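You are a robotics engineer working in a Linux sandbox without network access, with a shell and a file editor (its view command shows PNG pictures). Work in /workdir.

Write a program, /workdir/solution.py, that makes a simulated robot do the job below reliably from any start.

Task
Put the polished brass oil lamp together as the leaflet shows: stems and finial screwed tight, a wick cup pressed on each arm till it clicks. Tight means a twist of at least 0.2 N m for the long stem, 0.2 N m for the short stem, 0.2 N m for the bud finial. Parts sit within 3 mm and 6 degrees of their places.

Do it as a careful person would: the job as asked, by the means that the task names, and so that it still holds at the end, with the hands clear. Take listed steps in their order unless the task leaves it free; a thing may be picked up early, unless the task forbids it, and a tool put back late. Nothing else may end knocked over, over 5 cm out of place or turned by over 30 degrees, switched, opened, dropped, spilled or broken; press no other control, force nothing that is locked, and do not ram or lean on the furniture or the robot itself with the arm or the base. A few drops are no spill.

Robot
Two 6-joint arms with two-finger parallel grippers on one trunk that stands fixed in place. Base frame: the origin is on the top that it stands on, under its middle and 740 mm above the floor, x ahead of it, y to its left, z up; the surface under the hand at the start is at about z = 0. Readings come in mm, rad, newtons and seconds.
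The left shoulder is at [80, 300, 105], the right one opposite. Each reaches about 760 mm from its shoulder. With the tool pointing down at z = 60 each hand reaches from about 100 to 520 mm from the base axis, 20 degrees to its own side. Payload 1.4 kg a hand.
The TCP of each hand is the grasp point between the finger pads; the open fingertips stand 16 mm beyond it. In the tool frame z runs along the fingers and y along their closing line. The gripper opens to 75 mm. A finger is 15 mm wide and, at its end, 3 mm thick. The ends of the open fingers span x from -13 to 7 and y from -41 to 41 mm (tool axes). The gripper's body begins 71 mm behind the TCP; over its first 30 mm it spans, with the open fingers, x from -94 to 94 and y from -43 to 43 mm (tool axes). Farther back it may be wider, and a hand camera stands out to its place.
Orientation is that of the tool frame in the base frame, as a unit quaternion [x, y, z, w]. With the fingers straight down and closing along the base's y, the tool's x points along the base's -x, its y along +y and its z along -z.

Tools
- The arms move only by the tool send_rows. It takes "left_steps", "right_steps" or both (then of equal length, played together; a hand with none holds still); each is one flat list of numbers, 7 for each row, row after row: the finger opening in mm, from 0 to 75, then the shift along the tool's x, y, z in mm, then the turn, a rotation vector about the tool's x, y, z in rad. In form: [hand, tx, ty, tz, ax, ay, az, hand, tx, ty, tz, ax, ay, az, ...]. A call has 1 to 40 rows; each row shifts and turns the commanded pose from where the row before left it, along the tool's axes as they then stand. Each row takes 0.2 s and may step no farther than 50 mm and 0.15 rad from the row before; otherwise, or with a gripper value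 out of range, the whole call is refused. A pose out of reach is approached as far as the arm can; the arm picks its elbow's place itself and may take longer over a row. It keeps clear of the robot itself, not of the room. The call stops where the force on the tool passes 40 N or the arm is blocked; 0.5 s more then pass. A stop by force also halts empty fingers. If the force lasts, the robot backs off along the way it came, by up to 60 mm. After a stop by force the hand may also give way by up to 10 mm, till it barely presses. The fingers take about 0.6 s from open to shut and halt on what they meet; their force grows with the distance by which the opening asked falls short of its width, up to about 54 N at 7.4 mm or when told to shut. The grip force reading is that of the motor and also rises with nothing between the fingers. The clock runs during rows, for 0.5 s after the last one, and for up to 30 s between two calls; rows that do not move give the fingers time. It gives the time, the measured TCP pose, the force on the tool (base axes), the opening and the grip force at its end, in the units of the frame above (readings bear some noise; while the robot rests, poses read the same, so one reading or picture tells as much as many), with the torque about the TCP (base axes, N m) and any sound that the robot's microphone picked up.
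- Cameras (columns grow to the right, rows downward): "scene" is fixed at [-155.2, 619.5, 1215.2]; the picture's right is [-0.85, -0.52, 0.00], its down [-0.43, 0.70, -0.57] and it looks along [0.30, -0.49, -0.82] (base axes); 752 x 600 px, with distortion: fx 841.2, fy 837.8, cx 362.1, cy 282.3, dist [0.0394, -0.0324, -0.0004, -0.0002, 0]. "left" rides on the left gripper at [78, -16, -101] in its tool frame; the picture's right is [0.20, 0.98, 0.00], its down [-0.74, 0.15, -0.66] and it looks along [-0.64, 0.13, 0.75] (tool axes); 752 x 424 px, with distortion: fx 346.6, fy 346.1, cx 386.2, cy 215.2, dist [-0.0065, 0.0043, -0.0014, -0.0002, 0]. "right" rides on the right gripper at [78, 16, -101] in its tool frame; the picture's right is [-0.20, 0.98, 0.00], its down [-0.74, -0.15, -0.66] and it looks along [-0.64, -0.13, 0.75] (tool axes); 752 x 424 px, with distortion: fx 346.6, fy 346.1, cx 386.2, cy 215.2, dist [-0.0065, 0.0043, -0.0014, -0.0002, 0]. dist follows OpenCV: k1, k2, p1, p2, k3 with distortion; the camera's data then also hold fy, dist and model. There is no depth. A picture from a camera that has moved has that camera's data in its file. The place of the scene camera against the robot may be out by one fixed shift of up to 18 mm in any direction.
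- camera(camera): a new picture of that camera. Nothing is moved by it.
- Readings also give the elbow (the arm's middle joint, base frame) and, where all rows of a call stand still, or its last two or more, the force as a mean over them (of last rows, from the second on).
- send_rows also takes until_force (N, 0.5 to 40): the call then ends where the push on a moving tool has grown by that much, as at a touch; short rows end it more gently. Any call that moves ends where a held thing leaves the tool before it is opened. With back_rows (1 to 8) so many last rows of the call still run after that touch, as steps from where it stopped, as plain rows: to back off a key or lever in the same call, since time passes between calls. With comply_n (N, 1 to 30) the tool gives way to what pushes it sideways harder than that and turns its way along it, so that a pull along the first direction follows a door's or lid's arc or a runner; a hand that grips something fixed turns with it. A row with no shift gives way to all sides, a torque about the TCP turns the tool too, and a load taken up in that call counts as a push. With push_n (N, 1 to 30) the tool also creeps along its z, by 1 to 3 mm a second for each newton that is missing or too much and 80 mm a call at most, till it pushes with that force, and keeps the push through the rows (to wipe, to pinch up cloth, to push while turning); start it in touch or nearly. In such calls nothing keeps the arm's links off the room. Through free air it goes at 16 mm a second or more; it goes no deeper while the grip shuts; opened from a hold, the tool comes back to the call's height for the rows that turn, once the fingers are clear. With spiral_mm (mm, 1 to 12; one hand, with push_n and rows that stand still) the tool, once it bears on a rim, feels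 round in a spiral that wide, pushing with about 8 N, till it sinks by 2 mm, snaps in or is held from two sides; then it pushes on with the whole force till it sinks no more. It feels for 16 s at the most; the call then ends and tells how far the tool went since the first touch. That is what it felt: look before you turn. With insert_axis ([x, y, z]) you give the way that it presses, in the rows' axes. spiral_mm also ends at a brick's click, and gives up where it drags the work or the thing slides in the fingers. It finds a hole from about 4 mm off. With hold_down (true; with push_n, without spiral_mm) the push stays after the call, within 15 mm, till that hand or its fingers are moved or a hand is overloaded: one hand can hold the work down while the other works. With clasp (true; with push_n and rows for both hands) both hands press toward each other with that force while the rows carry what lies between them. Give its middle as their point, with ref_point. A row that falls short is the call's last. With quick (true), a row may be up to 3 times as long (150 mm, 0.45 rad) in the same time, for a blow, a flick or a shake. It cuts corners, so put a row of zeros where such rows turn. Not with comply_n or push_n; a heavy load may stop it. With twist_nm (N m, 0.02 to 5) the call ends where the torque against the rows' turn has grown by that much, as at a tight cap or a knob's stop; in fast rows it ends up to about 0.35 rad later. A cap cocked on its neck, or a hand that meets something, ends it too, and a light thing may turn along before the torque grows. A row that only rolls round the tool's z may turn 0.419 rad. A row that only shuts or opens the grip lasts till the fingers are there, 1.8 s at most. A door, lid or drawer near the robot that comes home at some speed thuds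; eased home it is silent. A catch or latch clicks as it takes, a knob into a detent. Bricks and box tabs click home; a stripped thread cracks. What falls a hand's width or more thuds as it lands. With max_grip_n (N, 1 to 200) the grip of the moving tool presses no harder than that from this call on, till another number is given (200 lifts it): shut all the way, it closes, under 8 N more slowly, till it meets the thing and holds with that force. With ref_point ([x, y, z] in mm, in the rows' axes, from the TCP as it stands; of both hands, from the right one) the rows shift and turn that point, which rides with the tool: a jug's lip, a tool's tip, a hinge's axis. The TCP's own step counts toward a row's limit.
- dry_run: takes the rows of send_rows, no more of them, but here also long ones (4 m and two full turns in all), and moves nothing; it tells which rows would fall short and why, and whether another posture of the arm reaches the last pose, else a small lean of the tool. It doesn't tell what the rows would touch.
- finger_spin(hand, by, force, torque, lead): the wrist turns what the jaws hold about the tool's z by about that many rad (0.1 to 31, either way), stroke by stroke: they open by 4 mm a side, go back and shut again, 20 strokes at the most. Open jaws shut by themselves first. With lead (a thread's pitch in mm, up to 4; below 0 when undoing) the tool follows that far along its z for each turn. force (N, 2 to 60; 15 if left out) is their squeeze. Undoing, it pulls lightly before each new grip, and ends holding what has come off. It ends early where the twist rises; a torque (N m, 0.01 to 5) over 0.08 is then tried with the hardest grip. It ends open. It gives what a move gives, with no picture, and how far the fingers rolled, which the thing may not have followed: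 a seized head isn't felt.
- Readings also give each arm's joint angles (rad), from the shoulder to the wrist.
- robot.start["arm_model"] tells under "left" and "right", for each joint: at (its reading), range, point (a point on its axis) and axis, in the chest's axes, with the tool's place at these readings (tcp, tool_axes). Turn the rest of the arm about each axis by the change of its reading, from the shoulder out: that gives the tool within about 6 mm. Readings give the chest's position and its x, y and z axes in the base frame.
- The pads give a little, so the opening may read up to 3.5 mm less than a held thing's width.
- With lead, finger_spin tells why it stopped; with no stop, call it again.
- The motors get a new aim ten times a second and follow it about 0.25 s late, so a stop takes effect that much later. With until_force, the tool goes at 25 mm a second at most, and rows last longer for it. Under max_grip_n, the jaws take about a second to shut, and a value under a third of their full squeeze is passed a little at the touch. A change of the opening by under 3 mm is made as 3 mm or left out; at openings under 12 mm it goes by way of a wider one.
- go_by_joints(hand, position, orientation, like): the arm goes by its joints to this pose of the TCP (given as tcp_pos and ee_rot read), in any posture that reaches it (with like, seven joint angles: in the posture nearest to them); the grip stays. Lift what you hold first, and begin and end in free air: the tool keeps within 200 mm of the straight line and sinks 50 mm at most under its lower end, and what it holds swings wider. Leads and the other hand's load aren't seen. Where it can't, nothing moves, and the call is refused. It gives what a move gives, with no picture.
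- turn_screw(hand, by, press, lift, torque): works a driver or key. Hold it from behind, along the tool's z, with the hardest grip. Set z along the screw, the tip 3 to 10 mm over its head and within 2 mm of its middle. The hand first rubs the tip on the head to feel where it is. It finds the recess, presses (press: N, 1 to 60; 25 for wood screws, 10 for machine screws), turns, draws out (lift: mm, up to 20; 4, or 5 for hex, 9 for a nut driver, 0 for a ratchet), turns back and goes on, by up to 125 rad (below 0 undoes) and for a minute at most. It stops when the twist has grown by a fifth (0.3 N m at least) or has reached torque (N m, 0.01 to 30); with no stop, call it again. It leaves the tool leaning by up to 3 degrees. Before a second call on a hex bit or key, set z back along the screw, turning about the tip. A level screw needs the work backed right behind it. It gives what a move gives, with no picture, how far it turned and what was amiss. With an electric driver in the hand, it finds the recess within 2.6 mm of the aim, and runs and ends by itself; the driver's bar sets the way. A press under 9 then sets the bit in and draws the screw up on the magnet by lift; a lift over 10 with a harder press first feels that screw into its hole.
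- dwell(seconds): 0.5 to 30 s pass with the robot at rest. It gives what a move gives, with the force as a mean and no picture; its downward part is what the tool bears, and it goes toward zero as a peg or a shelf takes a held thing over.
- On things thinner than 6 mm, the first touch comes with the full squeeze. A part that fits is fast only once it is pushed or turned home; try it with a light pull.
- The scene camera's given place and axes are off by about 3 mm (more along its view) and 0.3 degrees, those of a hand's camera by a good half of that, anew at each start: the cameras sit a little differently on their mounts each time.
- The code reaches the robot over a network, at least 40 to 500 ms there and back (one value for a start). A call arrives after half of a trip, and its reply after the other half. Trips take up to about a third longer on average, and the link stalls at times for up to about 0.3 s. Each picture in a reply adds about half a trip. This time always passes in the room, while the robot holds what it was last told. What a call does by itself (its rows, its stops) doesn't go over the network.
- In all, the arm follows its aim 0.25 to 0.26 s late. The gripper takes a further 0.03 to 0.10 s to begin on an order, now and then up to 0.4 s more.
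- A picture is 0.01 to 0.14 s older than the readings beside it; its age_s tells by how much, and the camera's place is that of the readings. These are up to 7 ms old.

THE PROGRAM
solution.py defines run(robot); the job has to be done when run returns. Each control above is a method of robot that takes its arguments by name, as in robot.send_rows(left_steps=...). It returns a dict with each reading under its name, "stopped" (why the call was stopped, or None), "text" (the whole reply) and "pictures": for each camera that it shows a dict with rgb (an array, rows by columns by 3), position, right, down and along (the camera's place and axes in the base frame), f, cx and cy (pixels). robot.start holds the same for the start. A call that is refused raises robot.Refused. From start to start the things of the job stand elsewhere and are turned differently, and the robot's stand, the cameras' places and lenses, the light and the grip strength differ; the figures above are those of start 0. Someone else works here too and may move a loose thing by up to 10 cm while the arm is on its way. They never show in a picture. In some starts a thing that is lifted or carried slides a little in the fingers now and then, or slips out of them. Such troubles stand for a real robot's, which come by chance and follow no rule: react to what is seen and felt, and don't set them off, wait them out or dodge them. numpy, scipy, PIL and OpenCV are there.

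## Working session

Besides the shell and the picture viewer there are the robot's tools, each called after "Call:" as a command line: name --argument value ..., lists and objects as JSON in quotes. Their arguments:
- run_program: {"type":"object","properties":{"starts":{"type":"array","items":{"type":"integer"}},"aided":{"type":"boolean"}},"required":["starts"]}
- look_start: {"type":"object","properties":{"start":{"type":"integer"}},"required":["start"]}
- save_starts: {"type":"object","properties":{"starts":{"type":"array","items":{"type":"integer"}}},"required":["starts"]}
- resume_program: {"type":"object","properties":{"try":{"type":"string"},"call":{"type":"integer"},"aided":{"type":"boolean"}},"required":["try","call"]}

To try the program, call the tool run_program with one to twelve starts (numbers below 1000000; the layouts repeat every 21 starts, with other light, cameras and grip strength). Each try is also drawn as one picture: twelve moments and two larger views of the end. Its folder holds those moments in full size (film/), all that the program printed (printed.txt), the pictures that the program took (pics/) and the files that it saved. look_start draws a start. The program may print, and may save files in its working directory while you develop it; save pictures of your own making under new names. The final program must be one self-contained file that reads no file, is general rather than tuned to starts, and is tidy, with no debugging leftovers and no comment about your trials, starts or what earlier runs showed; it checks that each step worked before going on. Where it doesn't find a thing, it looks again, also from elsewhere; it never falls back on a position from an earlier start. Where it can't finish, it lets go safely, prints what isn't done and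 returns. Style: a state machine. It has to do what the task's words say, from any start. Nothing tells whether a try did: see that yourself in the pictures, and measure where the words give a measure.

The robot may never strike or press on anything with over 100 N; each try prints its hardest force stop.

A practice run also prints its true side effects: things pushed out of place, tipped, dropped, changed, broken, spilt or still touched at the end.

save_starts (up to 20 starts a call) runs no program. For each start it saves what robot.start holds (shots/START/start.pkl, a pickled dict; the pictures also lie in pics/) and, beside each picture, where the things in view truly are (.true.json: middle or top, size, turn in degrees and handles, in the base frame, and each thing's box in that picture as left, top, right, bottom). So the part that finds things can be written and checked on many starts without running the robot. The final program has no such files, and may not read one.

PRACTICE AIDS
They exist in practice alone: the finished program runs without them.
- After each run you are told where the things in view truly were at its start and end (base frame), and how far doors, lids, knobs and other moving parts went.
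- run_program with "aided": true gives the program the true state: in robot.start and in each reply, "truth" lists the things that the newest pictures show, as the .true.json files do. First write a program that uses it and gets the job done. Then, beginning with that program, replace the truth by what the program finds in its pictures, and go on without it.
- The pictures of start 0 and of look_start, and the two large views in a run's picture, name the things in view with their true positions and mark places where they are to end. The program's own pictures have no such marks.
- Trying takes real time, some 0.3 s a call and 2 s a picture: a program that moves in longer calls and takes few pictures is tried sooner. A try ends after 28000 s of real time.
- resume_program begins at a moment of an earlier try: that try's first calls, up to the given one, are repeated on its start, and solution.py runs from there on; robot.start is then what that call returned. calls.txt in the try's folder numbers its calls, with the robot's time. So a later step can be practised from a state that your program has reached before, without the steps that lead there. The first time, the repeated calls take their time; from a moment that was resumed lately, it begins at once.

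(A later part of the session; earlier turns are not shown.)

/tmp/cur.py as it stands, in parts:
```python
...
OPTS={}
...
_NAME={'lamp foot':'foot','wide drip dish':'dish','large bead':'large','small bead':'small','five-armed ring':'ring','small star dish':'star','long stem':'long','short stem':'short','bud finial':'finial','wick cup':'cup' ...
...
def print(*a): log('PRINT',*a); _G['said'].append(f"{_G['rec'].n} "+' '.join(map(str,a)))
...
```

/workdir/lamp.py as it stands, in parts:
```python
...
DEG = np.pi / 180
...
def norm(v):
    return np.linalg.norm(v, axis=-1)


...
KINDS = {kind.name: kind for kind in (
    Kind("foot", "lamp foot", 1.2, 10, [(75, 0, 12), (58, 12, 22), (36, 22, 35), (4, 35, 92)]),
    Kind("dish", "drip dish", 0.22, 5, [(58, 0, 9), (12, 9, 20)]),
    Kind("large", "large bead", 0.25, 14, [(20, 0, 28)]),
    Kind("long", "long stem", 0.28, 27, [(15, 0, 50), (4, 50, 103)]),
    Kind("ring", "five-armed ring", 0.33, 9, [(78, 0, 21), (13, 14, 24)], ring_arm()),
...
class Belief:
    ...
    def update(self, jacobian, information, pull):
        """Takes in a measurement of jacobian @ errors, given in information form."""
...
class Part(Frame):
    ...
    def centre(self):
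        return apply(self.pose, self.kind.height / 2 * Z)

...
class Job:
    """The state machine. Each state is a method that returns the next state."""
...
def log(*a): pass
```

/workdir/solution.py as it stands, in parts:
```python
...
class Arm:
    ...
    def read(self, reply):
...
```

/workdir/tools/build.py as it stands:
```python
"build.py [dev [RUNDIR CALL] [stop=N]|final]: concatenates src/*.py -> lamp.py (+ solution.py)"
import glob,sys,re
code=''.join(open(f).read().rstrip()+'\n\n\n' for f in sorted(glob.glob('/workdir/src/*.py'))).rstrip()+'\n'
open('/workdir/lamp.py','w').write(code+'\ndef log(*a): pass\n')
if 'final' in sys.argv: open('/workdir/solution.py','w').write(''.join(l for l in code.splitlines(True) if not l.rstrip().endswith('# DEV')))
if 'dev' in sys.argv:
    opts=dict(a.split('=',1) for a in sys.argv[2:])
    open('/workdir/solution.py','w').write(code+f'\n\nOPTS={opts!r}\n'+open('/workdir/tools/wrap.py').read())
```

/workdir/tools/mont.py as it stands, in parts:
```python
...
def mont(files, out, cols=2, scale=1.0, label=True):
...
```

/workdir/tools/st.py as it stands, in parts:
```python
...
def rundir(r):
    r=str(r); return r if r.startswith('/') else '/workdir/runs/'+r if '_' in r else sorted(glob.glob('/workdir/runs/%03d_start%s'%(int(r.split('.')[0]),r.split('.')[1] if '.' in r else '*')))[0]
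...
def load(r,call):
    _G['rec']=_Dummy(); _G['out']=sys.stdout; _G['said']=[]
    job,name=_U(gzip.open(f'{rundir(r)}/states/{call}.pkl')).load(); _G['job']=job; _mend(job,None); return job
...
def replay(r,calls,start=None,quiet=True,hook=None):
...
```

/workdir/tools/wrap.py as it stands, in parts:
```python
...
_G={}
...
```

```bash
cd /workdir; grep -H "sweep\|LET FALL" runs/037_start*/trace.txt | sed 's/runs.037_//;s/.trace.txt//' | cut -c1-170; tools/tr 37.9 586 640 | cut -c1-200
```

```text
start0:  97 LET FALL dish [350.8 118.7  75.7]
start0: 357 LET FALL ring [301.6 -86.6 105. ]
start0: 695 sweep [313.7 -88.2  10. ] 65 2.60 right [220.7 -88.2  21. ] [353.7 -88.2  21. ] 165.00
start0:1241 LET FALL cup [250.1 -62.5  73. ]
start1: 126 LET FALL dish [240.6  99.8  73.9]
start1: 358 LET FALL ring [378.  -68.4  91.6]
start1: 664 sweep [ 384.1 -102.1   10. ] 65 1.96 right [ 294.2 -126.2   21. ] [422.7 -91.8  21. ] 165.00
start1: 772 LET FALL short [373.8  62.7  80.1]
start1: 986 LET FALL star [288.9 101.   65.3]
start1:1015 sweep [290.6 102.2  10.7] 42.40 9.90 left [220.2 102.2  21. ] [330.6 102.2  21. ] 135.00
start1:1428 LET FALL cup [195.9  56.3  99. ]
start10: 150 LET FALL dish [226.1  76.8  98.7]
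start10: 457 sweep [212.3  94.8  10. ] 65 10.22 right [165.8  14.3  21. ] [232.3 129.5  21. ] 165.00
start10: 496 sweep [212.7 141.2  10.5] 58.10 7.88 left [169.6  66.6  21. ] [232.7 175.8  21. ] 165.00
start10: 796 LET FALL ring [384.6 -30.   98. ]
start10:1119 sweep [401.5 -39.1  10. ] 65 2.99 right [ 335.7 -104.9   21. ] [429.8 -10.9  21. ] 165.00
start10:1362 LET FALL star [310.4  93.9  76.1]
start10:1716 LET FALL cup [208.8 -80.8 100. ]
start14:  78 LET FALL dish [298.4 102.6 106.2]
start14: 323 LET FALL ring [ 279.4 -118.2   83.7]
start14: 668 sweep [ 272.6 -145.3   10. ] 65 4.01 right [206.8 -79.5  21. ] [ 300.9 -173.5   21. ] 150.00
start14: 777 LET FALL short [384.5  36.2  74.1]
start14: 957 LET FALL star [294.1 114.2 109.8]
start14:1379 LET FALL cup [ 283.9 -100.5   72.5]
start20: 101 LET FALL dish [303.7 112.4  70.4]
start20: 338 LET FALL ring [300.7 101.7 100.9]
start20: 365 sweep [321.7 103.6  12. ] 77.30 5.78 left [216.4 103.6  21. ] [361.7 103.6  21. ] 165.00
start20: 612 LET FALL star [270.8 115.1  63. ]
start20: 993 LET FALL cup [248.9 110.2 105.4]
start3: 112 LET FALL dish [231.8  88.8  90.1]
start3: 373 LET FALL ring [370.  -48.3  74.9]
start3: 410 sweep [388.2 -54.4  11.9] 77.30 6.44 right [ 335.6 -145.6   21. ] [408.2 -19.7  21. ] 165.00
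start3: 537 LET FALL short [281.   98.8  74.2]
start3: 715 LET FALL star [270.4 118.9  76.3]
start6: 131 LET FALL dish [274.2  91.5  93.6]
start6: 865 sweep [381.9 222.7  10.2] 58.10 2.03 left [307.4 265.8  21. ] [416.6 202.7  21. ] 165.00
start6:1124 LET FALL ring [ 333.5 -138.9  104.1]
start6:1221 LET FALL short [321.8  76.8  64. ]
start6:1424 LET FALL star [249.6  79.1 106.4]
start6:1738 LET FALL cup [206.3 -95.8  84. ]
start9:  94 LET FALL dish [280.3 101.6 108.5]
start9: 341 LET FALL ring [ 347.5 -123.6  100.6]
start9: 588 LET FALL star [305.2 105.5  90.1]
start9: 872 sweep [284.6  82.9  10.7] 42.40 inf left [214.2  82.9  21. ] [324.6  82.9  21. ] 165.00
start9:1151 sweep [284.3  82.5  10.8] 65 inf left [191.3  82.5  21. ] [324.3  82.5  21. ] 165.00
start9:1151 sweep [284.3  82.5  10.8] 65 inf left [191.3  82.5  21. ] [324.3  82.5  21. ] 165.00
start9:1151 sweep [284.3  82.5  10.8] 65 inf left [191.3  82.5  21. ] [324.3  82.5  21. ] 165.00
start9:1151 sweep [284.3  82.5  10.8] 65 inf left [191.3  82.5  21. ] [324.3  82.5  21. ] 165.00
start9:1164 sweep [284.5  83.   10.8] 42.40 inf left [214.1  83.   21. ] [324.5  83.   21. ] 165.00
start9:1453 sweep [285.2  82.8  10.8] 65 inf left [192.2  82.8  21. ] [325.2  82.8  21. ] 165.00
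start9:1453 sweep [285.2  82.8  10.8] 65 inf left [192.2  82.8  21. ] [325.2  82.8  21. ] 165.00
start9:1453 sweep [285.2  82.8  10.8] 65 inf left [192.2  82.8  21. ] [325.2  82.8  21. ] 165.00
start9:1453 sweep [285.2  82.8  10.8] 65 inf left [192.2  82.8  21. ] [325.2  82.8  21. ] 165.00
start9:1460 sweep [285.1  83.1  10.7] 42.40 inf left [214.7  83.1  21. ] [325.1  83.1  21. ] 165.00
start9:1769 sweep [284.9  83.   10.8] 42.40 inf left [214.5  83.   21. ] [324.9  83.   21. ] 165.00
 586 look l n=1 | star 0.76/0.8 err [3.1 2.1 -1.2] tilt 0/0
 586 STATE fit star t=
 588 LET FALL star [305.2 105.5 90.1]
 590 PRINT fit: harness star
 590 STATE recover star t=1070.4
 593 STATE choose t=1074.4
 596 look s n=8 +star?
 598 look l n=3 +star? -star?
 600 look l n=3 +star? -star?
 603 look l n=3 +star -star?
 603 STATE pick star t=
 603 indirect 30.39 []
 603 grasp star [274.9 94. 10.8] left -135 1.70 False lean 0.00
 606 look l n=8 | star 0.86/0.5 err [4.4 2.8 -0.2] tilt 180/178
 608 look l n=7 | star 0.88/0.5 err [4.3 3. -0.2] tilt 180/178
 610 PRINT pick: the fingers did not get round the star dish
 610 STATE recover star t=1104.4
 612 STATE choose star t=1107.0
 612 STATE pick star t=1107.0
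 612 indirect 31.47 []
 612 grasp star [274.3 94. 10.8] left -135 2.84 False lean 0.00
 615 look l n=6 | star 0.00/0.0 err [-5.7 14.9 -1.2] tilt 180/173
 618 look l n=6 | star 0.00/0.0 err [-5.7 14.9 -1.2] tilt 180/173
 618 PRINT pick: the star dish is not where it was seen
 618 STATE recover star t=
 620 STATE choose star t=1116.9
 623 look s n=7 -star? leads=1
 625 look l n=1 +star?
 627 look l n=2 +star? -star?
 629 look l n=3 +star? -star?
 631 look l n=5 -star? leads=1
 635 look r n=5 leads=1
 637 look r n=4 leads=1
 640 look l n=2 leads=1
```

```bash
cd /workdir && tools/py <<'E' 2>&1 | tail -60
import re
# true pose of each part after each fall
for s in (0,1,3,6,9,10,14,20):
    r=f'37.{s}'; L=pickle.load(open(rundir(r)+'/log.pkl','rb'))
    for l in open(rundir(r)+'/trace.txt'):
        m=re.match(r'\s*(\d+) (?:LET FALL (\w+)|PRINT \w+: the (.*) slipped)',l)
        if m:
            n=int(m[1]); k=m[2] or [k.name for k in KINDS.values() if k.title==m[3]][0]
            out=None
            for _,kw,d in L:
                if n+3<d['n']<n+30:
                    T=[t for t in d.get('truth') or [] if _NAME.get(t['name'])==k and (k!='cup' or t['tilt']>5)]
                    F=[t for t in d.get('truth') or [] if t['name']=='lamp foot']
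                    if T and F: out=(T[0]['centre'],T[0]['tilt'],round(norm((np.array(T[0]['centre'])-F[0]['centre'])[:2]))); break
            print(s,n,k,'real' if m[3] else '',out)
E
```

```text
0 97 dish  ([356.0, 122.0, 10.0], 0, 126)
0 155 large real ([475.0, 223.0, 14.0], 0, 282)
0 357 ring  ([315.0, -87.0, 30.0], 20, 131)
0 966 star real ([489.0, 133.0, 11.0], 0, 244)
0 1241 cup  ([334.0, -118.0, 11.0], 180, 166)
0 1305 cup real ([307.0, -220.0, 15.0], 58, 256)
1 126 dish  ([240.0, 104.0, 10.0], 1, 123)
1 358 ring  ([390.0, -67.0, 31.0], 21, 118)
1 772 short  ([388.0, 64.0, 13.0], 92, 125)
1 986 star  ([297.0, 100.0, 11.0], 0, 109)
1 1428 cup  None
3 112 dish  ([230.0, 94.0, 15.0], 9, 98)
3 373 ring  ([391.0, -56.0, 15.0], 3, 149)
3 537 short  ([229.0, 151.0, 13.0], 92, 155)
3 715 star  ([265.0, 110.0, 11.0], 0, 113)
6 131 dish  ([263.0, 102.0, 10.0], 0, 128)
6 859 dish real ([369.0, 221.0, 10.0], 0, 261)
6 1124 ring  ([337.0, -147.0, 12.0], 0, 134)
6 1221 short  ([314.0, 81.0, 13.0], 92, 111)
6 1424 star  ([223.0, 75.0, 11.0], 0, 116)
6 1738 cup  None
9 94 dish  ([279.0, 109.0, 12.0], 2, 118)
9 341 ring  ([355.0, -129.0, 12.0], 0, 140)
9 588 star  ([270.0, 91.0, 11.0], 178, 101)
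10 150 dish  ([207.0, 71.0, 17.0], 12, 116)
10 483 dish real ([220.0, 137.0, 10.0], 0, 167)
10 671 long real ([288.0, -10.0, 137.0], 0, 0)
10 796 ring  ([396.0, -48.0, 31.0], 21, 114)
10 1362 star  ([321.0, 97.0, 11.0], 0, 112)
10 1716 cup  ([476.0, -59.0, 18.0], 87, 194)
10 1875 cup real ([465.0, -42.0, 15.0], 58, 180)
14 78 dish  ([305.0, 114.0, 12.0], 3, 116)
14 323 ring  ([272.0, -117.0, 31.0], 21, 117)
14 777 short  ([392.0, 35.0, 13.0], 92, 115)
14 957 star  ([291.0, 109.0, 11.0], 0, 109)
14 1379 cup  ([329.0, -141.0, 11.0], 180, 149)
20 101 dish  ([302.0, 122.0, 11.0], 2, 118)
20 338 ring  ([306.0, 112.0, 19.0], 5, 110)
20 612 star  ([268.0, 123.0, 11.0], 0, 114)
20 993 cup  ([107.0, 113.0, 98.0], 7, 195)
20 1116 cup real ([340.0, 310.0, 15.0], 58, 310)
```

```bash
cd /workdir && tools/tr 37.10 1850 1895 | cut -c1-170; tools/tr 37.6 585 612 | cut -c1-170; grep -n "STATE\|PRINT\|grasp" runs/037_start6/trace.txt | awk '$2>130 && $2<1000' | cut -c1-130 | head -50
```

```text
1850 STATE check cup t=3274.1
1851 look l n=11 leads=1 | cup 0.78/0.6 err [-6.8 3.2 -0.8] tilt 0/0
1852 look r n=10 leads=1 | cup 0.95/0.4 err [-6.9 3.2 -0.9] tilt 0/0
1852 check cup [-0.2 0. 0.4] 0.00 True foot:7 ring:-24 star:122 long:-44 short:-146 finial:-144
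1852 STATE choose t=
1852 STATE pick cup t=
1852 indirect 5.51 []
1852 grasp cup [468. -54.5 17.8] right 95 2.18 False lean 15.79
1861 look r n=1 leads=1 | cup 0.94/1.0 err [-8. 4.5 -0.2] tilt 89/87
1863 look r n=1 leads=1 | cup 0.96/1.0 err [-8. 4.5 -0.2] tilt 89/87
1868 look r n=1 leads=1 | cup 0.97/1.0 err [-8. 4.5 -0.2] tilt 89/87
1875 REPLY stopped in row 4 (right hand): the held thing left the tool None
1875 PRINT pick: the wick cup slipped out of the fingers
1875 STATE recover cup t=3307.8
1878 STATE choose t=3311.2
1881 look s n=3 leads=2
1883 look r n=2 +cup leads=1
1885 look r n=1
1885 STATE pick cup t=
1885 grasp cup [458.3 -37.4 14.9] left 49 5.89 True lean -19.76
1888 look l n=1 | cup 0.81/1.0 err [-6.3 2.2 0.9] tilt 57/58
1892 look l n=1 | cup 0.78/1.0 err [-5.7 2.3 1. ] tilt 57/58
 590 look l n=3 | dish 1.00/0.7 err [10.2 0.3 -0.1] tilt 180/0
 590 STATE choose dish t=
 590 STATE pick dish t=
 590 indirect 27.19 []
 590 grasp dish [391.2 224.3 9.9] left -165 0.31 False lean -0.00
 591 look l n=3 | dish 1.00/0.7 err [10.2 0.2 -0.2] tilt 180/0
 593 look l n=3 | dish 1.00/0.7 err [10.2 0.1 -0.3] tilt 180/0
 598 look l n=3 | dish 1.00/0.8 err [10.3 0.1 -0.4] tilt 180/0
 604 REPLY stopped in row 1 (left hand): the force on the tool passed its limit at 40 N (the readings are from after the stop) None
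 604 PRINT pick: stopped in row 1 (left hand): the force on the tool passed its limit at 40 N (the readings are from after the stop)
 604 STATE recover dish t=912.4
 606 look s n=9 | dish 1.00/0.8 err [11.3 -0. -0.4] tilt 180/0
 607 look r n=0 | dish - err [11.3 -0. -0.4] tilt 180/0
 608 look l n=3 | dish 1.00/0.8 err [11.2 -0.1 -0.5] tilt 180/0
 610 STATE choose dish t=919.3
 610 STATE pick dish t=919.3
 610 indirect 27.56 []
 610 grasp dish [391.2 223.9 9.5] left -165 0.51 False lean -0.00
77: 133 PRINT fit: harness dish
78: 133 STATE recover dish t=260.6 cpu=20
79: 135 STATE choose  t=263.2 cpu=20
81: 138 STATE pick dish t= cpu=20
83: 138 grasp dish [269.1 100.   10.1] left -155 0.64 False lean 0.00
88: 156 STATE put_down dish t= cpu=24
92: 164 STATE choose dish t= cpu=25
93: 164 STATE pick dish t= cpu=25
95: 164 grasp dish [364.2 227.4   9.8] left -165 0.30 False lean -0.00
100: 182 STATE put_down dish t= cpu=28
104: 190 STATE choose dish t= cpu=29
105: 190 STATE pick dish t= cpu=29
107: 190 grasp dish [363.6 225.5   9.9] left -165 0.30 False lean -0.00
112: 207 STATE put_down dish t= cpu=33
116: 216 STATE choose dish t= cpu=34
117: 216 STATE pick dish t= cpu=34
119: 216 grasp dish [389.9 225.1   9.8] left -165 0.31 False lean -0.00
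124: 233 STATE put_down dish t= cpu=37
128: 241 STATE choose dish t= cpu=38
129: 241 STATE pick dish t= cpu=38
131: 241 grasp dish [388.5 228.8   9.9] left -165 0.32 False lean -0.00
136: 257 STATE put_down dish t= cpu=42
140: 264 STATE choose dish t= cpu=42
141: 264 STATE pick dish t= cpu=42
143: 264 grasp dish [390.1 226.3   9.9] left -165 0.32 False lean -0.00
148: 282 STATE put_down dish t= cpu=46
152: 290 STATE choose dish t= cpu=47
153: 290 STATE pick dish t= cpu=47
155: 290 grasp dish [388.5 225.2   9.8] left -165 0.31 False lean 0.00
160: 306 STATE put_down dish t= cpu=50
164: 313 STATE choose dish t= cpu=51
165: 313 STATE pick dish t= cpu=51
167: 313 grasp dish [389.3 224.3   9.9] left -165 0.31 False lean 0.00
172: 329 STATE put_down dish t= cpu=55
176: 336 STATE choose dish t= cpu=55
177: 336 STATE pick dish t= cpu=55
179: 336 grasp dish [390.5 226.3   9.9] left -165 0.31 False lean -0.00
184: 352 STATE put_down dish t= cpu=59
188: 360 STATE choose dish t= cpu=60
189: 360 STATE pick dish t= cpu=60
191: 360 grasp dish [388.4 224.8   9.9] left -165 0.32 False lean -0.00
196: 378 STATE put_down dish t= cpu=63
200: 386 STATE choose dish t= cpu=64
201: 386 STATE pick dish t= cpu=64
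203: 386 grasp dish [389.7 226.    9.9] left -165 0.32 False lean -0.00
208: 404 STATE put_down dish t= cpu=68
212: 413 STATE choose dish t= cpu=69
213: 413 STATE pick dish t= cpu=69
215: 413 grasp dish [390.1 225.8   9.9] left -165 0.32 False lean -0.00
220: 431 STATE put_down dish t= cpu=72
```

```bash
cd /workdir; tools/tr 37.10 1892 1960 | cut -c1-150; grep END runs/037_start10/trace.txt | cut -c1-100; tools/py <<'E'
L=pickle.load(open(rundir('37.10')+'/log.pkl','rb'))
last=None
for _,kw,d in L:
    if d['n']>1890:
        T=[(t['centre'],t['tilt']) for t in d.get('truth') or [] if t['name']=='wick cup' and abs(t['centre'][2]-157)>3]
        if T and T!=last: print(d['n'],T); last=T
E
```

```text
1892 look l n=1 | cup 0.78/1.0 err [-5.7 2.3 1. ] tilt 57/58
1896 look l n=1 | cup 0.73/1.0 err [-5.8 1.6 1.1] tilt 57/58
1900 look l n=1 | cup 0.75/0.8 err [-3.6 2.7 2.8] tilt 54/55
1900 STATE fit cup t=
1900 fit cost 5.03
1904 look r n=11 | cup 0.91/0.4 err [-8.6 4.5 -0.1] tilt 0/2
1905 look r n=5 | cup 0.89/0.4 err [-9.1 3.1 3.2] tilt 1/2
1906 look l n=9 | cup 0.75/0.7 err [-6.9 6.1 1.3] tilt 1/2
1906 align True [29. 15.8 19.5] 1.43
1910 look r n=11 | cup 0.82/0.4 err [-7.5 4.9 0.3] tilt 1/1
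1911 look l n=6 | cup 0.88/0.5 err [-6.6 5.3 0.3] tilt 0/1
1911 align True [-0.9 -1.1 -1.5] 0.46
1913 look r n=10 | cup 0.44/0.3 err [-5.1 5.6 -0. ] tilt 0/1
1914 look l n=6 | cup 0.86/0.5 err [-5.5 5.6 -0.1] tilt 1/1
1914 align True [-0.8 0.4 -0.9] 0.98
1920 look r n=11 | cup 0.82/0.4 err [-6.2 6. -1. ] tilt 1/2
1921 look l n=5 | cup 0.88/0.5 err [-6.8 5.5 -0.6] tilt 1/2
1921 align True [-1.2 -1. -0.4] 0.54
1923 look r n=11 | cup 0.82/0.4 err [-7.1 5.2 -0.3] tilt 1/2
1924 look l n=5 | cup 0.90/0.5 err [-7.2 5.2 -0.3] tilt 1/2
1924 align True [-0.6 -0.3 -0.1] 0.61
1925 enter [0.3 0.5 -4.9]
1925 STATE press cup t=3372.6
1927 press 8.00 [2.3 -0.4 10.4] [-0.7 1.6 -0. ] 
1928 press 12.00 [1.3 -0.5 13.3] [-0.8 1.9 -1.5] 
1929 press 16.00 [1.2 -0.5 15.2] [-2.2 2.7 -2.3] 
1930 REPLY None snap
1930 press 20.00 [1.5 -0.6 18.9] [-2.4 3.1 -4.2] snap
1931 press 12 [-2.9 1. 10.8] [-1.1 2.5 -2. ] snap
1932 press 0 [2.2 0.3 0.7] [-0.9 0. 1.3] snap
1934 STATE step_back cup t=3380.7
1935 STATE check cup t=3381.7
1936 look r n=11 | cup 0.87/0.5 err [-7.6 3.2 -0.6] tilt 0/0
1937 look l n=8 | cup 0.84/0.8 err [-7.7 3.1 -0.6] tilt 0/0
1937 check cup [0. -0.1 0.6] 0.00 True foot:7 ring:-24 star:122 long:-44 short:-146 finial:-144
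1937 STATE choose t=
1941 look s n=3
1943 look r n=2
1945 look r n=2
1948 look l n=3
1950 look l n=2
1952 look l n=1
1954 look l n=2
1958 look r n=3
2541 END [('lamp foot', [288.0, -10.0, 46.0], 7.0, 0), ('wide drip dish', [289.0, -10.0, 44.0], 62.0
1891 [([465.0, -42.0, 15.0], 58), ([266.0, -31.0, 51.0], 170)]
1898 [([466.0, -42.0, 15.0], 59), ([266.0, -31.0, 51.0], 170)]
1899 [([460.0, -31.0, 54.0], 55), ([266.0, -31.0, 51.0], 170)]
1901 [([570.0, 103.0, 97.0], 24), ([266.0, -31.0, 51.0], 170)]
1902 [([375.0, 37.0, 187.0], 2), ([266.0, -31.0, 51.0], 170)]
1907 [([347.0, 22.0, 170.0], 1), ([266.0, -31.0, 51.0], 170)]
1908 [([346.0, 21.0, 167.0], 1), ([266.0, -31.0, 51.0], 170)]
1909 [([345.0, 21.0, 167.0], 1), ([266.0, -31.0, 51.0], 170)]
1912 [([344.0, 22.0, 168.0], 1), ([266.0, -31.0, 51.0], 170)]
1915 [([344.0, 21.0, 169.0], 2), ([266.0, -31.0, 51.0], 170)]
1916 [([345.0, 21.0, 170.0], 2), ([266.0, -31.0, 51.0], 170)]
1918 [([347.0, 20.0, 169.0], 2), ([266.0, -31.0, 51.0], 170)]
1919 [([345.0, 21.0, 169.0], 2), ([266.0, -31.0, 51.0], 170)]
1922 [([346.0, 22.0, 169.0], 2), ([266.0, -31.0, 51.0], 170)]
1925 [([266.0, -31.0, 51.0], 170)]
```

```bash
cd /workdir && tools/py <<'E'
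L=pickle.load(open(rundir('37.10')+'/log.pkl','rb'))
for _,kw,d in L:
    T=[(t['centre'],t['tilt']) for t in d.get('truth') or [] if t['name']=='wick cup' and t['tilt']>120]
    if T: print(d['n'],T); break
for _,kw,e in L:
    if d['n']-6<e['n']<d['n']+3: print(e['n'],_,[(t['centre'],t['tilt']) for t in e.get('truth') or [] if t['name']=='wick cup' and t['centre'][2]>20])
E
grep  "STATE\|PRINT\|check\|snap" runs/037_start10/trace.txt | awk '$1>1640 && $1<1855' | cut -c1-110 | grep -v "press [0-9]"
```

```text
1717 [([265.0, -31.0, 51.0], 170)]
1712 send_rows [([287.0, -197.0, 51.0], 0)]
1713 camera [([287.0, -197.0, 51.0], 0)]
1714 send_rows [([239.0, -202.0, 124.0], 1)]
1715 send_rows [([197.0, -90.0, 128.0], 3)]
1716 send_rows [([217.0, -82.0, 103.0], 1)]
1717 send_rows [([265.0, -31.0, 51.0], 170)]
1718 send_rows [([265.0, -31.0, 51.0], 170)]
1719 send_rows [([265.0, -31.0, 51.0], 170)]
1696 STATE check finial t= cpu=149
1698 check finial [-0.2 -0.2 -0.8] 0.00 True foot:7 ring:-24 star:122 long:-44 short:-146 finial:-144
1698 STATE choose  t= cpu=149
1698 STATE pick cup t= cpu=149
1713 STATE fit cup t= cpu=150
1718 PRINT fit: harness cup
1718 STATE recover cup t=3114.6 cpu=150
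1721 STATE choose  t=3118.1 cpu=150
1721 STATE pick cup t=3118.1 cpu=150
1735 STATE fit cup t= cpu=151
1754 STATE press cup t=3160.0 cpu=153
1759    REPLY None snap
1763 STATE step_back cup t=3168.2 cpu=153
1764 STATE check cup t=3169.2 cpu=153
1766 check cup [-0.3  0.2  0. ] 0.00 True foot:7 ring:-24 star:122 long:-44 short:-146 finial:-144
1766 STATE choose  t= cpu=153
1766 STATE pick cup t= cpu=153
1783 STATE fit cup t= cpu=154
1799 STATE press cup t=3211.2 cpu=156
1805    REPLY None snap
1809 STATE step_back cup t=3220.2 cpu=156
1810 STATE check cup t=3221.3 cpu=156
1812 check cup [-0.4 -0.3  0. ] 0.00 True foot:7 ring:-24 star:122 long:-44 short:-146 finial:-144
1812 STATE choose  t= cpu=156
1812 STATE pick cup t= cpu=156
1826 STATE fit cup t= cpu=157
1839 STATE press cup t=3264.1 cpu=158
1845    REPLY None snap
1849 STATE step_back cup t=3273.1 cpu=158
1850 STATE check cup t=3274.1 cpu=158
1852 check cup [-0.2  0.   0.4] 0.00 True foot:7 ring:-24 star:122 long:-44 short:-146 finial:-144
1852 STATE choose  t= cpu=159
1852 STATE pick cup t= cpu=159
```

```bash
cd /workdir && grep -c "STATE take_stock" runs/037_start*/trace.txt | tr '\n' ' '; tools/e <<'E'
sub('b','''        """The sides of the hull that have the centre of mass above them."""
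''','''        """The sides of the hull that have the centre of mass above them. Wide parts are taken to stay upright."""
''')
sub('b','''sorted(rests)[:1 if self.name == "foot" else None]''','''sorted(rests)[:1 if self.radius > 40 else None]''')
sub('h','''        world.dropped.update(part.kind for part in heap)
''','')
sub('h','for sweeps in (0, 4, 4):','for sweeps in (2 * bool(world.dropped), 4, 4):')
E
cat >> tools/wrap.py <<'E'
_over=Job.overlook
def overlook(self):
    _over(self)
    if OPTS.get('miss') and 'missed' not in _G: _G['missed']=self.world.missed=True
Job.overlook=overlook
E
tools/py <<'E'
print({k.name:[round(r.tilt/DEG) for r in k.rests] for k in KINDS.values()})
E
python tools/build.py dev miss=1 drop=dish,ring steps=120 stop=9
```

```text
runs/037_start0/trace.txt:2 runs/037_start1/trace.txt:1 runs/037_start10/trace.txt:1 runs/037_start14/trace.txt:1 runs/037_start20/trace.txt:1 runs/037_start3/trace.txt:1 runs/037_start6/trace.txt:1 runs/037_start9/trace.txt:1 {'foot': [0], 'dish': [0], 'large': [0, 90], 'long': [0, 92], 'ring': [0], 'small': [0, 90], 'short': [0, 92], 'star': [0], 'finial': [0, 94], 'cup': [0, 58, 90, 180]}
```

Call:
run_program --starts '[44,6,5,8]' --aided true

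```text
start 44: the program ran to its end; ended at 873 s after 524 calls; force stops 0; side effects: none; picture: runs/038_start44/film.png
truly, at the start (base frame, mm): lamp foot middle [479.0, 106.0, 46.0], turned 100.0 degrees; wide drip dish middle [339.0, 482.0, 10.0], turned 94.0 degrees; large bead middle [239.0, 57.0, 14.0], turned -60.0 degrees; five-armed ring middle [434.0, -151.0, 12.0], turned -87.0 degrees; small bead middle [359.0, 147.0, 10.0], turned 5.0 degrees; small star dish middle [515.0, 455.0, 11.0], turned -167.0 degrees; long stem middle [328.0, 46.0, 14.0], turned 87.0 degrees; short stem middle [419.0, 275.0, 13.0], turned 49.0 degrees; bud finial middle [262.0, -28.0, 13.0], turned 152.0 degrees; wick cup middle [225.0, 130.0, 11.0], turned -169.0 degrees; wick cup middle [395.0, -293.0, 11.0], turned -125.0 degrees; wick cup middle [296.0, -160.0, 11.0], turned -34.0 degrees; wick cup middle [480.0, -267.0, 11.0], turned -10.0 degrees; wick cup middle [438.0, -21.0, 11.0], turned 82.0 degrees; leaflet middle [696.0, 73.0, 133.0], turned -92.0 degrees
truly, at the end (base frame, mm): lamp foot middle [267.0, 3.0, 46.0], turned 138.0 degrees; wide drip dish middle [267.0, 3.0, 44.0], turned 93.0 degrees; large bead middle [267.0, 3.0, 68.0], turned -94.0 degrees; five-armed ring middle [261.0, 2.0, 144.0], turned -77.0 degrees; small bead middle [510.0, 326.0, 10.0], turned 37.0 degrees; small star dish middle [515.0, 455.0, 11.0], turned -167.0 degrees; long stem middle [267.0, 3.0, 133.0], turned 75.0 degrees; short stem middle [419.0, 275.0, 13.0], turned 49.0 degrees; bud finial middle [279.0, -430.0, 13.0], turned -57.0 degrees; wick cup middle [279.0, 179.0, 11.0], turned -178.0 degrees; wick cup middle [395.0, -293.0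, 11.0], turned -125.0 degrees; wick cup middle [287.0, -149.0, 15.0], turned 13.0 degrees; wick cup middle [480.0, -267.0, 11.0], turned -10.0 degrees; wick cup middle [456.0, -427.0, 11.0], turned -23.0 degrees
211 fit: harness dish
483 fit: harness ring
left 9 calls 524 cpu 63 wall 778

start 6: the program ran to its end; ended at 1015 s after 536 calls; force stops 0; side effects: none; picture: runs/038_start6/film.png
truly, at the start (base frame, mm): lamp foot middle [379.0, 196.0, 46.0], turned -8.0 degrees; wide drip dish middle [307.0, 479.0, 10.0], turned 111.0 degrees; large bead middle [527.0, 285.0, 14.0], turned -51.0 degrees; five-armed ring middle [379.0, -21.0, 12.0], turned -92.0 degrees; small bead middle [522.0, 362.0, 10.0], turned -80.0 degrees; small star dish middle [462.0, 476.0, 11.0], turned -115.0 degrees; long stem middle [155.0, 61.0, 14.0], turned -169.0 degrees; short stem middle [166.0, 187.0, 13.0], turned 39.0 degrees; bud finial middle [258.0, 34.0, 13.0], turned -51.0 degrees; wick cup middle [542.0, 72.0, 11.0], turned 64.0 degrees; wick cup middle [255.0, 115.0, 11.0], turned 85.0 degrees; wick cup middle [429.0, -185.0, 11.0], turned 45.0 degrees; wick cup middle [132.0, -66.0, 11.0], turned -70.0 degrees; leaflet middle [692.0, 167.0, 133.0], turned -90.0 degrees
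truly, at the end (base frame, mm): lamp foot middle [281.0, -28.0, 46.0], turned -40.0 degrees; wide drip dish middle [280.0, -28.0, 44.0], turned 25.0 degrees; large bead middle [281.0, -28.0, 68.0], turned -88.0 degrees; five-armed ring middle [274.0, -30.0, 144.0], turned -79.0 degrees; small bead middle [522.0, 362.0, 10.0], turned -80.0 degrees; small star dish middle [462.0, 476.0, 11.0], turned -115.0 degrees; long stem middle [281.0, -28.0, 133.0], turned 140.0 degrees; short stem middle [166.0, 187.0, 13.0], turned 39.0 degrees; bud finial middle [260.0, 351.0, 13.0], turned -10.0 degrees; wick cup middle [319.0, -230.0, 15.0], turned -8.0 degrees; wick cup middle [542.0, 72.0, 11.0], turned 64.0 degrees; wick cup middle [507.0, -51.0, 11.0], turned 44.0 degrees; wick cup middle [473.0, -200.0, 11.0], turned 7.0 degrees; wick cup middle [132.0, -66.0, 11.0], turned -70.0 degrees
63 put_down: the five-armed ring slipped out of the fingers
160 fit: harness dish
442 pick: the fingers did not get round the five-armed ring
463 fit: the five-armed ring slipped out of the fingers
475 pick: the five-armed ring is not where it was seen
left 9 calls 536 cpu 55 wall 865

start 5: the program ran to its end; ended at 1094 s after 518 calls; force stops 0; side effects: none; picture: runs/038_start5/film.png
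truly, at the start (base frame, mm): lamp foot middle [298.0, 180.0, 46.0], turned 96.0 degrees; wide drip dish middle [497.0, 510.0, 10.0], turned -87.0 degrees; large bead middle [430.0, 91.0, 14.0], turned 90.0 degrees; five-armed ring middle [300.0, -286.0, 12.0], turned 20.0 degrees; small bead middle [644.0, 192.0, 10.0], turned 96.0 degrees; small star dish middle [433.0, 294.0, 11.0], turned 125.0 degrees; long stem middle [624.0, 321.0, 14.0], turned -86.0 degrees; short stem middle [454.0, -14.0, 13.0], turned -76.0 degrees; bud finial middle [341.0, -69.0, 13.0], turned -167.0 degrees; wick cup middle [146.0, -139.0, 11.0], turned -66.0 degrees; wick cup middle [366.0, 6.0, 11.0], turned -38.0 degrees; wick cup middle [228.0, -61.0, 11.0], turned 97.0 degrees; wick cup middle [77.0, -52.0, 11.0], turned 46.0 degrees; leaflet middle [634.0, -115.0, 133.0], turned -138.0 degrees
truly, at the end (base frame, mm): lamp foot middle [243.0, 47.0, 46.0], turned 72.0 degrees; wide drip dish middle [243.0, 46.0, 44.0], turned 119.0 degrees; large bead middle [243.0, 47.0, 68.0], turned 81.0 degrees; five-armed ring middle [250.0, 45.0, 144.0], turned 72.0 degrees; small bead middle [644.0, 192.0, 10.0], turned 96.0 degrees; small star dish middle [433.0, 294.0, 11.0], turned 125.0 degrees; long stem middle [243.0, 47.0, 133.0], turned 124.0 degrees; short stem middle [501.0, -6.0, 13.0], turned -179.0 degrees; bud finial middle [347.0, -99.0, 13.0], turned -79.0 degrees; wick cup middle [278.0, -165.0, 11.0], turned -117.0 degrees; wick cup middle [146.0, -139.0, 11.0], turned -66.0 degrees; wick cup middle [392.0, -40.0, 11.0], turned -109.0 degrees; wick cup middle [365.0, -150.0, 11.0], turned 98.0 degrees; wick cup middle [291.0, 277.0, 11.0], turned -37.0 degrees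; leaflet middle [634.0, -115.0, 133.0], turned -138.0 degrees
167 fit: harness dish
180 pick: the drip dish is not where it was seen
193 pick: the drip dish is not where it was seen
442 fit: harness ring
left 9 calls 518 cpu 66 wall 848

start 8: the program ran to its end; ended at 984 s after 485 calls; force stops 0; side effects: none; picture: runs/038_start8/film.png
truly, at the start (base frame, mm): lamp foot middle [342.0, -168.0, 46.0], turned 7.0 degrees; wide drip dish middle [307.0, 222.0, 10.0], turned -29.0 degrees; large bead middle [438.0, 49.0, 14.0], turned -153.0 degrees; five-armed ring middle [471.0, -601.0, 12.0], turned 41.0 degrees; small bead middle [115.0, 33.0, 10.0], turned -68.0 degrees; small star dish middle [508.0, -51.0, 11.0], turned -101.0 degrees; long stem middle [527.0, 165.0, 14.0], turned 57.0 degrees; short stem middle [493.0, -229.0, 13.0], turned 114.0 degrees; bud finial middle [483.0, -423.0, 13.0], turned -72.0 degrees; wick cup middle [197.0, -394.0, 11.0], turned -137.0 degrees; wick cup middle [189.0, -512.0, 11.0], turned 146.0 degrees; wick cup middle [109.0, -564.0, 11.0], turned -50.0 degrees; wick cup middle [413.0, -453.0, 11.0], turned -160.0 degrees
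truly, at the end (base frame, mm): lamp foot middle [270.0, -7.0, 46.0], turned -9.0 degrees; wide drip dish middle [270.0, -8.0, 44.0], turned -23.0 degrees; large bead middle [270.0, -7.0, 68.0], turned 172.0 degrees; five-armed ring middle [268.0, -2.0, 144.0], turned -150.0 degrees; small bead middle [115.0, 33.0, 10.0], turned -68.0 degrees; small star dish middle [508.0, -51.0, 11.0], turned -101.0 degrees; long stem middle [270.0, -7.0, 133.0], turned 152.0 degrees; short stem middle [493.0, -229.0, 13.0], turned 114.0 degrees; bud finial middle [483.0, -423.0, 13.0], turned -72.0 degrees; wick cup middle [197.0, -394.0, 11.0], turned -137.0 degrees; wick cup middle [189.0, -512.0, 11.0], turned 146.0 degrees; wick cup middle [109.0, -564.0, 11.0], turned -50.0 degrees; wick cup middle [198.0, -183.0, 15.0], turned -140.0 degrees; wick cup middle [413.0, -453.0, 11.0], turned -160.0 degrees; leaflet middle [679.0, -126.0, 133.0], turned -92.0 degrees
141 fit: harness dish
376 fit: harness ring
401 pick: the fingers did not get round the five-armed ring
418 pick: the five-armed ring is not where it was seen
left 9 calls 485 cpu 54 wall 730
```

```bash
cd /workdir; tools/tr 37.0 8 48 | cut -c1-150; tools/tr 38.6 432 490 | cut -c1-150
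```

```text
 8 look s n=5 +star,large?,finial?
 11 look s n=3
 11 STATE take_stock t=
 13 look r n=5 +cup,cup? -cup?,cup?
 16 look l n=5 +large,short -short?,large?
 18 look l n=1 +dish -dish?
 21 look r n=3 +small -small?
 23 look r n=4 +ring?,cup?,cup -cup?,cup?
 27 look l n=2 +cup -ring,cup?
 32 look r n=4 +cup,cup? -cup?,cup?
 35 look r n=3 +cup,finial -finial?,cup?
 38 look r n=5 +ring -ring?
 40 look s n=11
 41 look s n=11 +foot,star,ring,short?,cup?,cup?,cup?,cup?,cup?,finial?,small? leads=2
 41 STATE take_stock t=
 43 look r n=4 +cup,cup? -cup?,cup? leads=4
 46 look l n=4 +large,short -short? leads=4
 48 look l n=1 +dish leads=2
 433 look r n=4 +cup | ring 0.88/0.7 err [11.4 -5.3 -1.9] tilt 11/11
 435 look r n=4 | ring 0.91/0.6 err [11.3 -5.2 -1.8] tilt 11/11
 440 look r n=3 | ring 0.54/0.7 err [6.3 -7.3 -1.8] tilt 11/11
 442 PRINT pick: the fingers did not get round the five-armed ring
 442 STATE recover ring t=836.6
 444 STATE choose ring t=839.4
 444 STATE pick ring t=839.4
 444 grasp ring [418.3 -228.3 22.2] right 35 1.71 True lean -0.00
 447 look r n=5 | ring 0.91/0.6 err [10.9 -5.6 -1.7] tilt 11/11
 449 look r n=6 | ring 0.88/0.6 err [10.8 -5.6 -1.7] tilt 11/11
 454 look r n=7 | ring 0.87/0.7 err [10.9 -5.7 -1.7] tilt 11/11
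 462 look r n=5 | ring 0.86/0.6 err [9.4 -6.6 -2.8] tilt 13/13
 462 STATE fit ring t=
 463 REPLY stopped in row 7 (right hand): the held thing left the tool None
 463 PRINT fit: the five-armed ring slipped out of the fingers
 463 STATE recover ring t=866.0
 465 STATE choose t=868.7
 468 look s n=9 leads=1
 470 look r n=3 +ring -cup
 470 STATE pick ring t=
 470 grasp ring [348.1 -159.6 11.9] right 35 0.38 True lean 0.00
 473 look r n=6 | ring 0.00/0.0 err [9.1 -4.6 -3.1] tilt 0/3
 475 look r n=3 | ring 0.00/0.0 err [9.1 -4.6 -3.1] tilt 0/3
 475 PRINT pick: the five-armed ring is not where it was seen
 475 STATE recover ring t=
 476 STATE choose ring t=893.1
 479 look s n=9 | ring - err [9.1 -4.6 -3.1] tilt 0/3
 481 look r n=3 +ring -ring?
 481 STATE pick ring t=
 481 STATE shift_part ring t=
 481 sweep [350.5 -160.3 12. ] 77.30 2.39 right [245.2 -160.3 21. ] [390.5 -160.3 21. ] 165.00
```

```bash
cd /workdir && tools/py <<'E'
L=pickle.load(open(rundir('37.0')+'/log.pkl','rb'))
last=None
for _,kw,d in L[:45]:
    T=[t['centre'] for t in d.get('truth') or [] if t['name']=='five-armed ring']
    if T and T!=last: print(d['n'],T); last=T
job,a=replay('38.6',[470,473]); print([(p.kind.name,p.sure,p.centre.round()) for p in job.world.parts])
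job,b=replay('37.1',[999,1001]); 
job,c=replay('37.20',[347,349]); 
mont((a+b[-1:]+c[-1:]),'my/m1.png',2)
E
tools/tr 37.1 990 1012 | cut -c1-130;  tools/tr 37.20 342 362 | cut -c1-130
```

```text
0 [[468.0, -250.0, 12.0]]
22 [[432.0, -323.0, 12.0]]
[('foot', np.True_, array([289., -28.,  46.])), ('long', np.True_, array([289., -27., 133.])), ('star', np.True_, array([471., 475.,  11.])), ('short', np.True_, array([174., 187.,  13.])), ('finial', np.True_, array([269., 351.,  12.])), ('cup', np.True_, array([515., -51.,  10.])), ('small', np.True_, array([530., 362.,  10.])), ('large', np.True_, array([289., -28.,  67.])), ('cup', np.True_, array([550.,  71.,  10.])), ('cup', np.True_, array([139., -65.,  10.])), ('dish', np.True_, array([288., -28.,  45.])), ('cup', np.True_, array([ 439., -185.,   10.])), ('ring', np.True_, array([ 348., -160.,   12.]))]
pick: the star dish is not where it was seen
pick: the five-armed ring is not where it was seen
 991 STATE choose t=1982.0
 994 look s n=11 +star leads=1
 996 look r n=3
 996 STATE pick star t=
 996 indirect 30.35 []
 996 grasp star [291.4 101.5 10.7] left -135 1.69 False lean 0.00
 999 look l n=7 | star 0.47/0.6 err [-5.6 1.5 -0.3] tilt 180/0
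1001 look l n=7 | star 0.41/0.5 err [-5.6 1.5 -0.3] tilt 180/0
1001 PRINT pick: the star dish is not where it was seen
1001 STATE recover star t=
1003 STATE choose star t=2014.5
1006 look s n=11 +star -star?
1006 STATE pick star t=
1006 indirect 30.94 []
1006 grasp star [291.3 101.4 10.8] left -135 2.30 False lean 0.00
1008 look l n=7 | star 0.47/0.6 err [-5.7 1.4 -0.3] tilt 180/0
1010 look l n=7 | star 0.40/0.5 err [-5.7 1.3 -0.3] tilt 180/0
1010 PRINT pick: the star dish is not where it was seen
1010 STATE recover star t=
1012 STATE choose star t=2035.0
 342 STATE choose t=528.6
 345 look s n=12 +ring
 345 STATE pick ring t=
 345 grasp ring [321.7 103.5 12. ] left 35 0.89 True lean 0.00
 347 look l n=8 | ring 0.15/0.5 err [15.7 -8.5 -7. ] tilt 0/5
 349 look l n=7 | ring 0.12/0.5 err [15.7 -8.5 -7. ] tilt 0/5
 349 PRINT pick: the five-armed ring is not where it was seen
 349 STATE recover ring t=
 350 STATE choose ring t=544.7
 353 look s n=12 +ring -ring?
 353 STATE pick ring t=
 353 grasp ring [321.6 103.5 12. ] right 25 2.04 True lean -0.00
 357 look r n=4 | ring 0.49/0.5 err [15.6 -8.5 -7. ] tilt 0/5
 360 look r n=4 | ring 0.39/0.5 err [15.6 -8.5 -7. ] tilt 0/5
 360 PRINT pick: the five-armed ring is not where it was seen
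 360 STATE recover ring t=
 361 STATE choose ring t=564.1
```

View /workdir/my/m1.png

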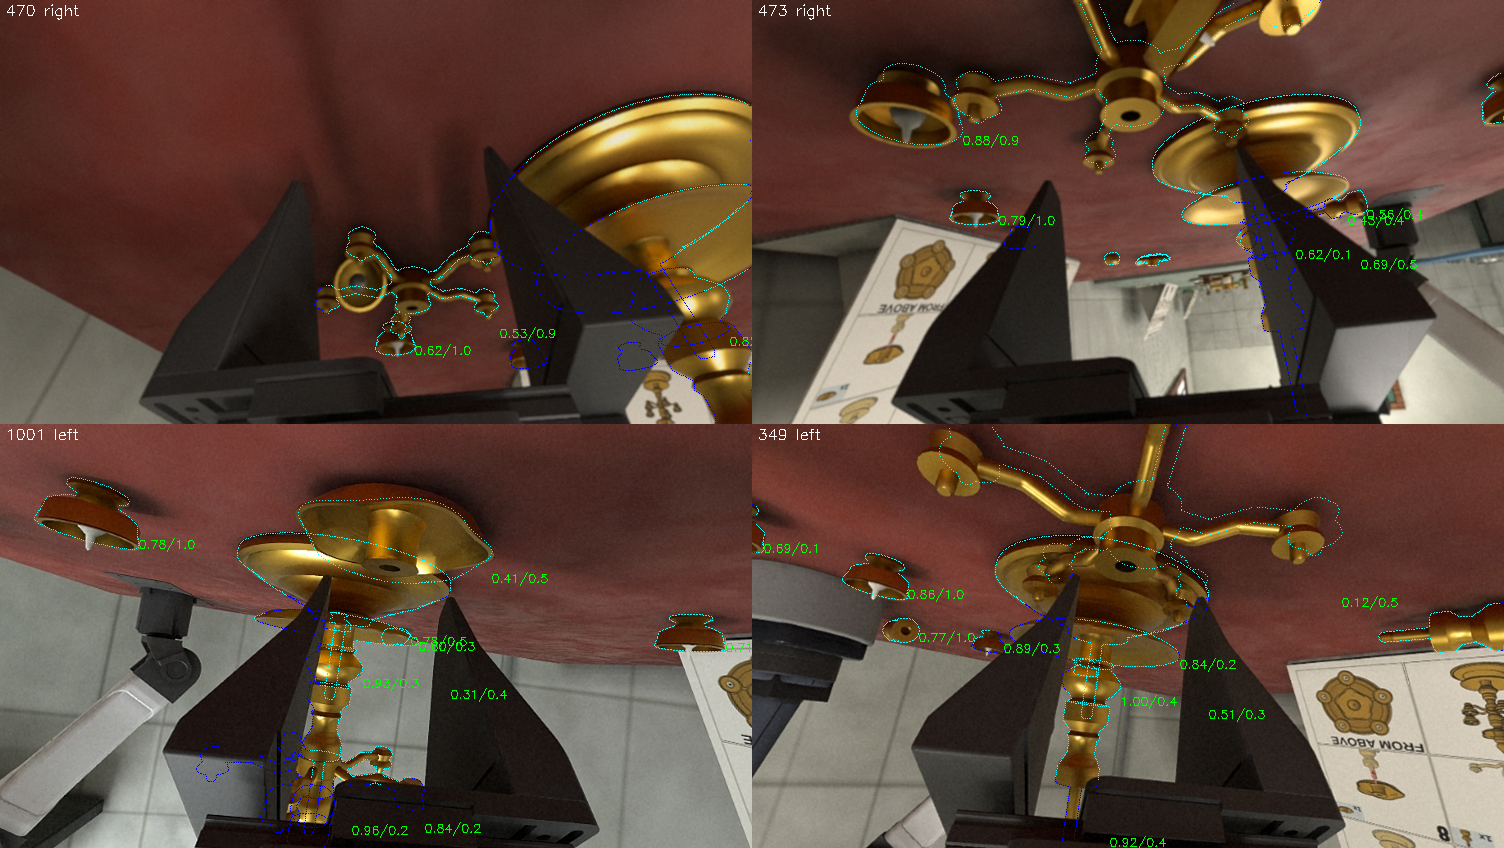

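```bash
cd /workdir && python tools/build.py final && cp -r src /tmp/src039 && python - <<'E'
import ast,re,collections
s=open('solution.py').read(); t=ast.parse(s)
words=collections.Counter(re.findall(r'[A-Za-z_]\w*',s))
defs=[n.name for n in ast.walk(t) if isinstance(n,(ast.FunctionDef,ast.ClassDef))]+[n.id for n in ast.walk(t) if isinstance(n,ast.Name) and isinstance(n.ctx,ast.Store)]+[n.attr for n in ast.walk(t) if isinstance(n,ast.Attribute) and isinstance(n.ctx,ast.Store)]
print('once:',sorted({d for d in defs if words[d]==1}))
for f in ast.walk(t):
    if isinstance(f,ast.FunctionDef):
        st={n.id for n in ast.walk(f) if isinstance(n,ast.Name) and isinstance(n.ctx,ast.Store)}|{a.arg for a in f.args.args}
        ld={n.id for n in ast.walk(f) if isinstance(n,ast.Name) and isinstance(n.ctx,ast.Load)}
        u=st-ld-{'_','self'}
        if u: print(f.name,u)
import builtins
known=set(defs)|set(dir(builtins))|{a.arg for n in ast.walk(t) if isinstance(n,ast.arguments) for a in n.args+n.kwonlyargs+[x for x in (n.vararg,n.kwarg) if x]}|{a.asname or a.name for n in ast.walk(t) if isinstance(n,(ast.Import,ast.ImportFrom)) for a in n.names}
print('undefined:',{n.id for n in ast.walk(t) if isinstance(n,ast.Name)}-known)
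print(len(s.splitlines()),max(map(len,s.splitlines())),[w for w in ('truth','DEV','open(','pickle') if w in s])
E
```

```text
once: []
undefined: {'trouble'}
2413 120 []
```

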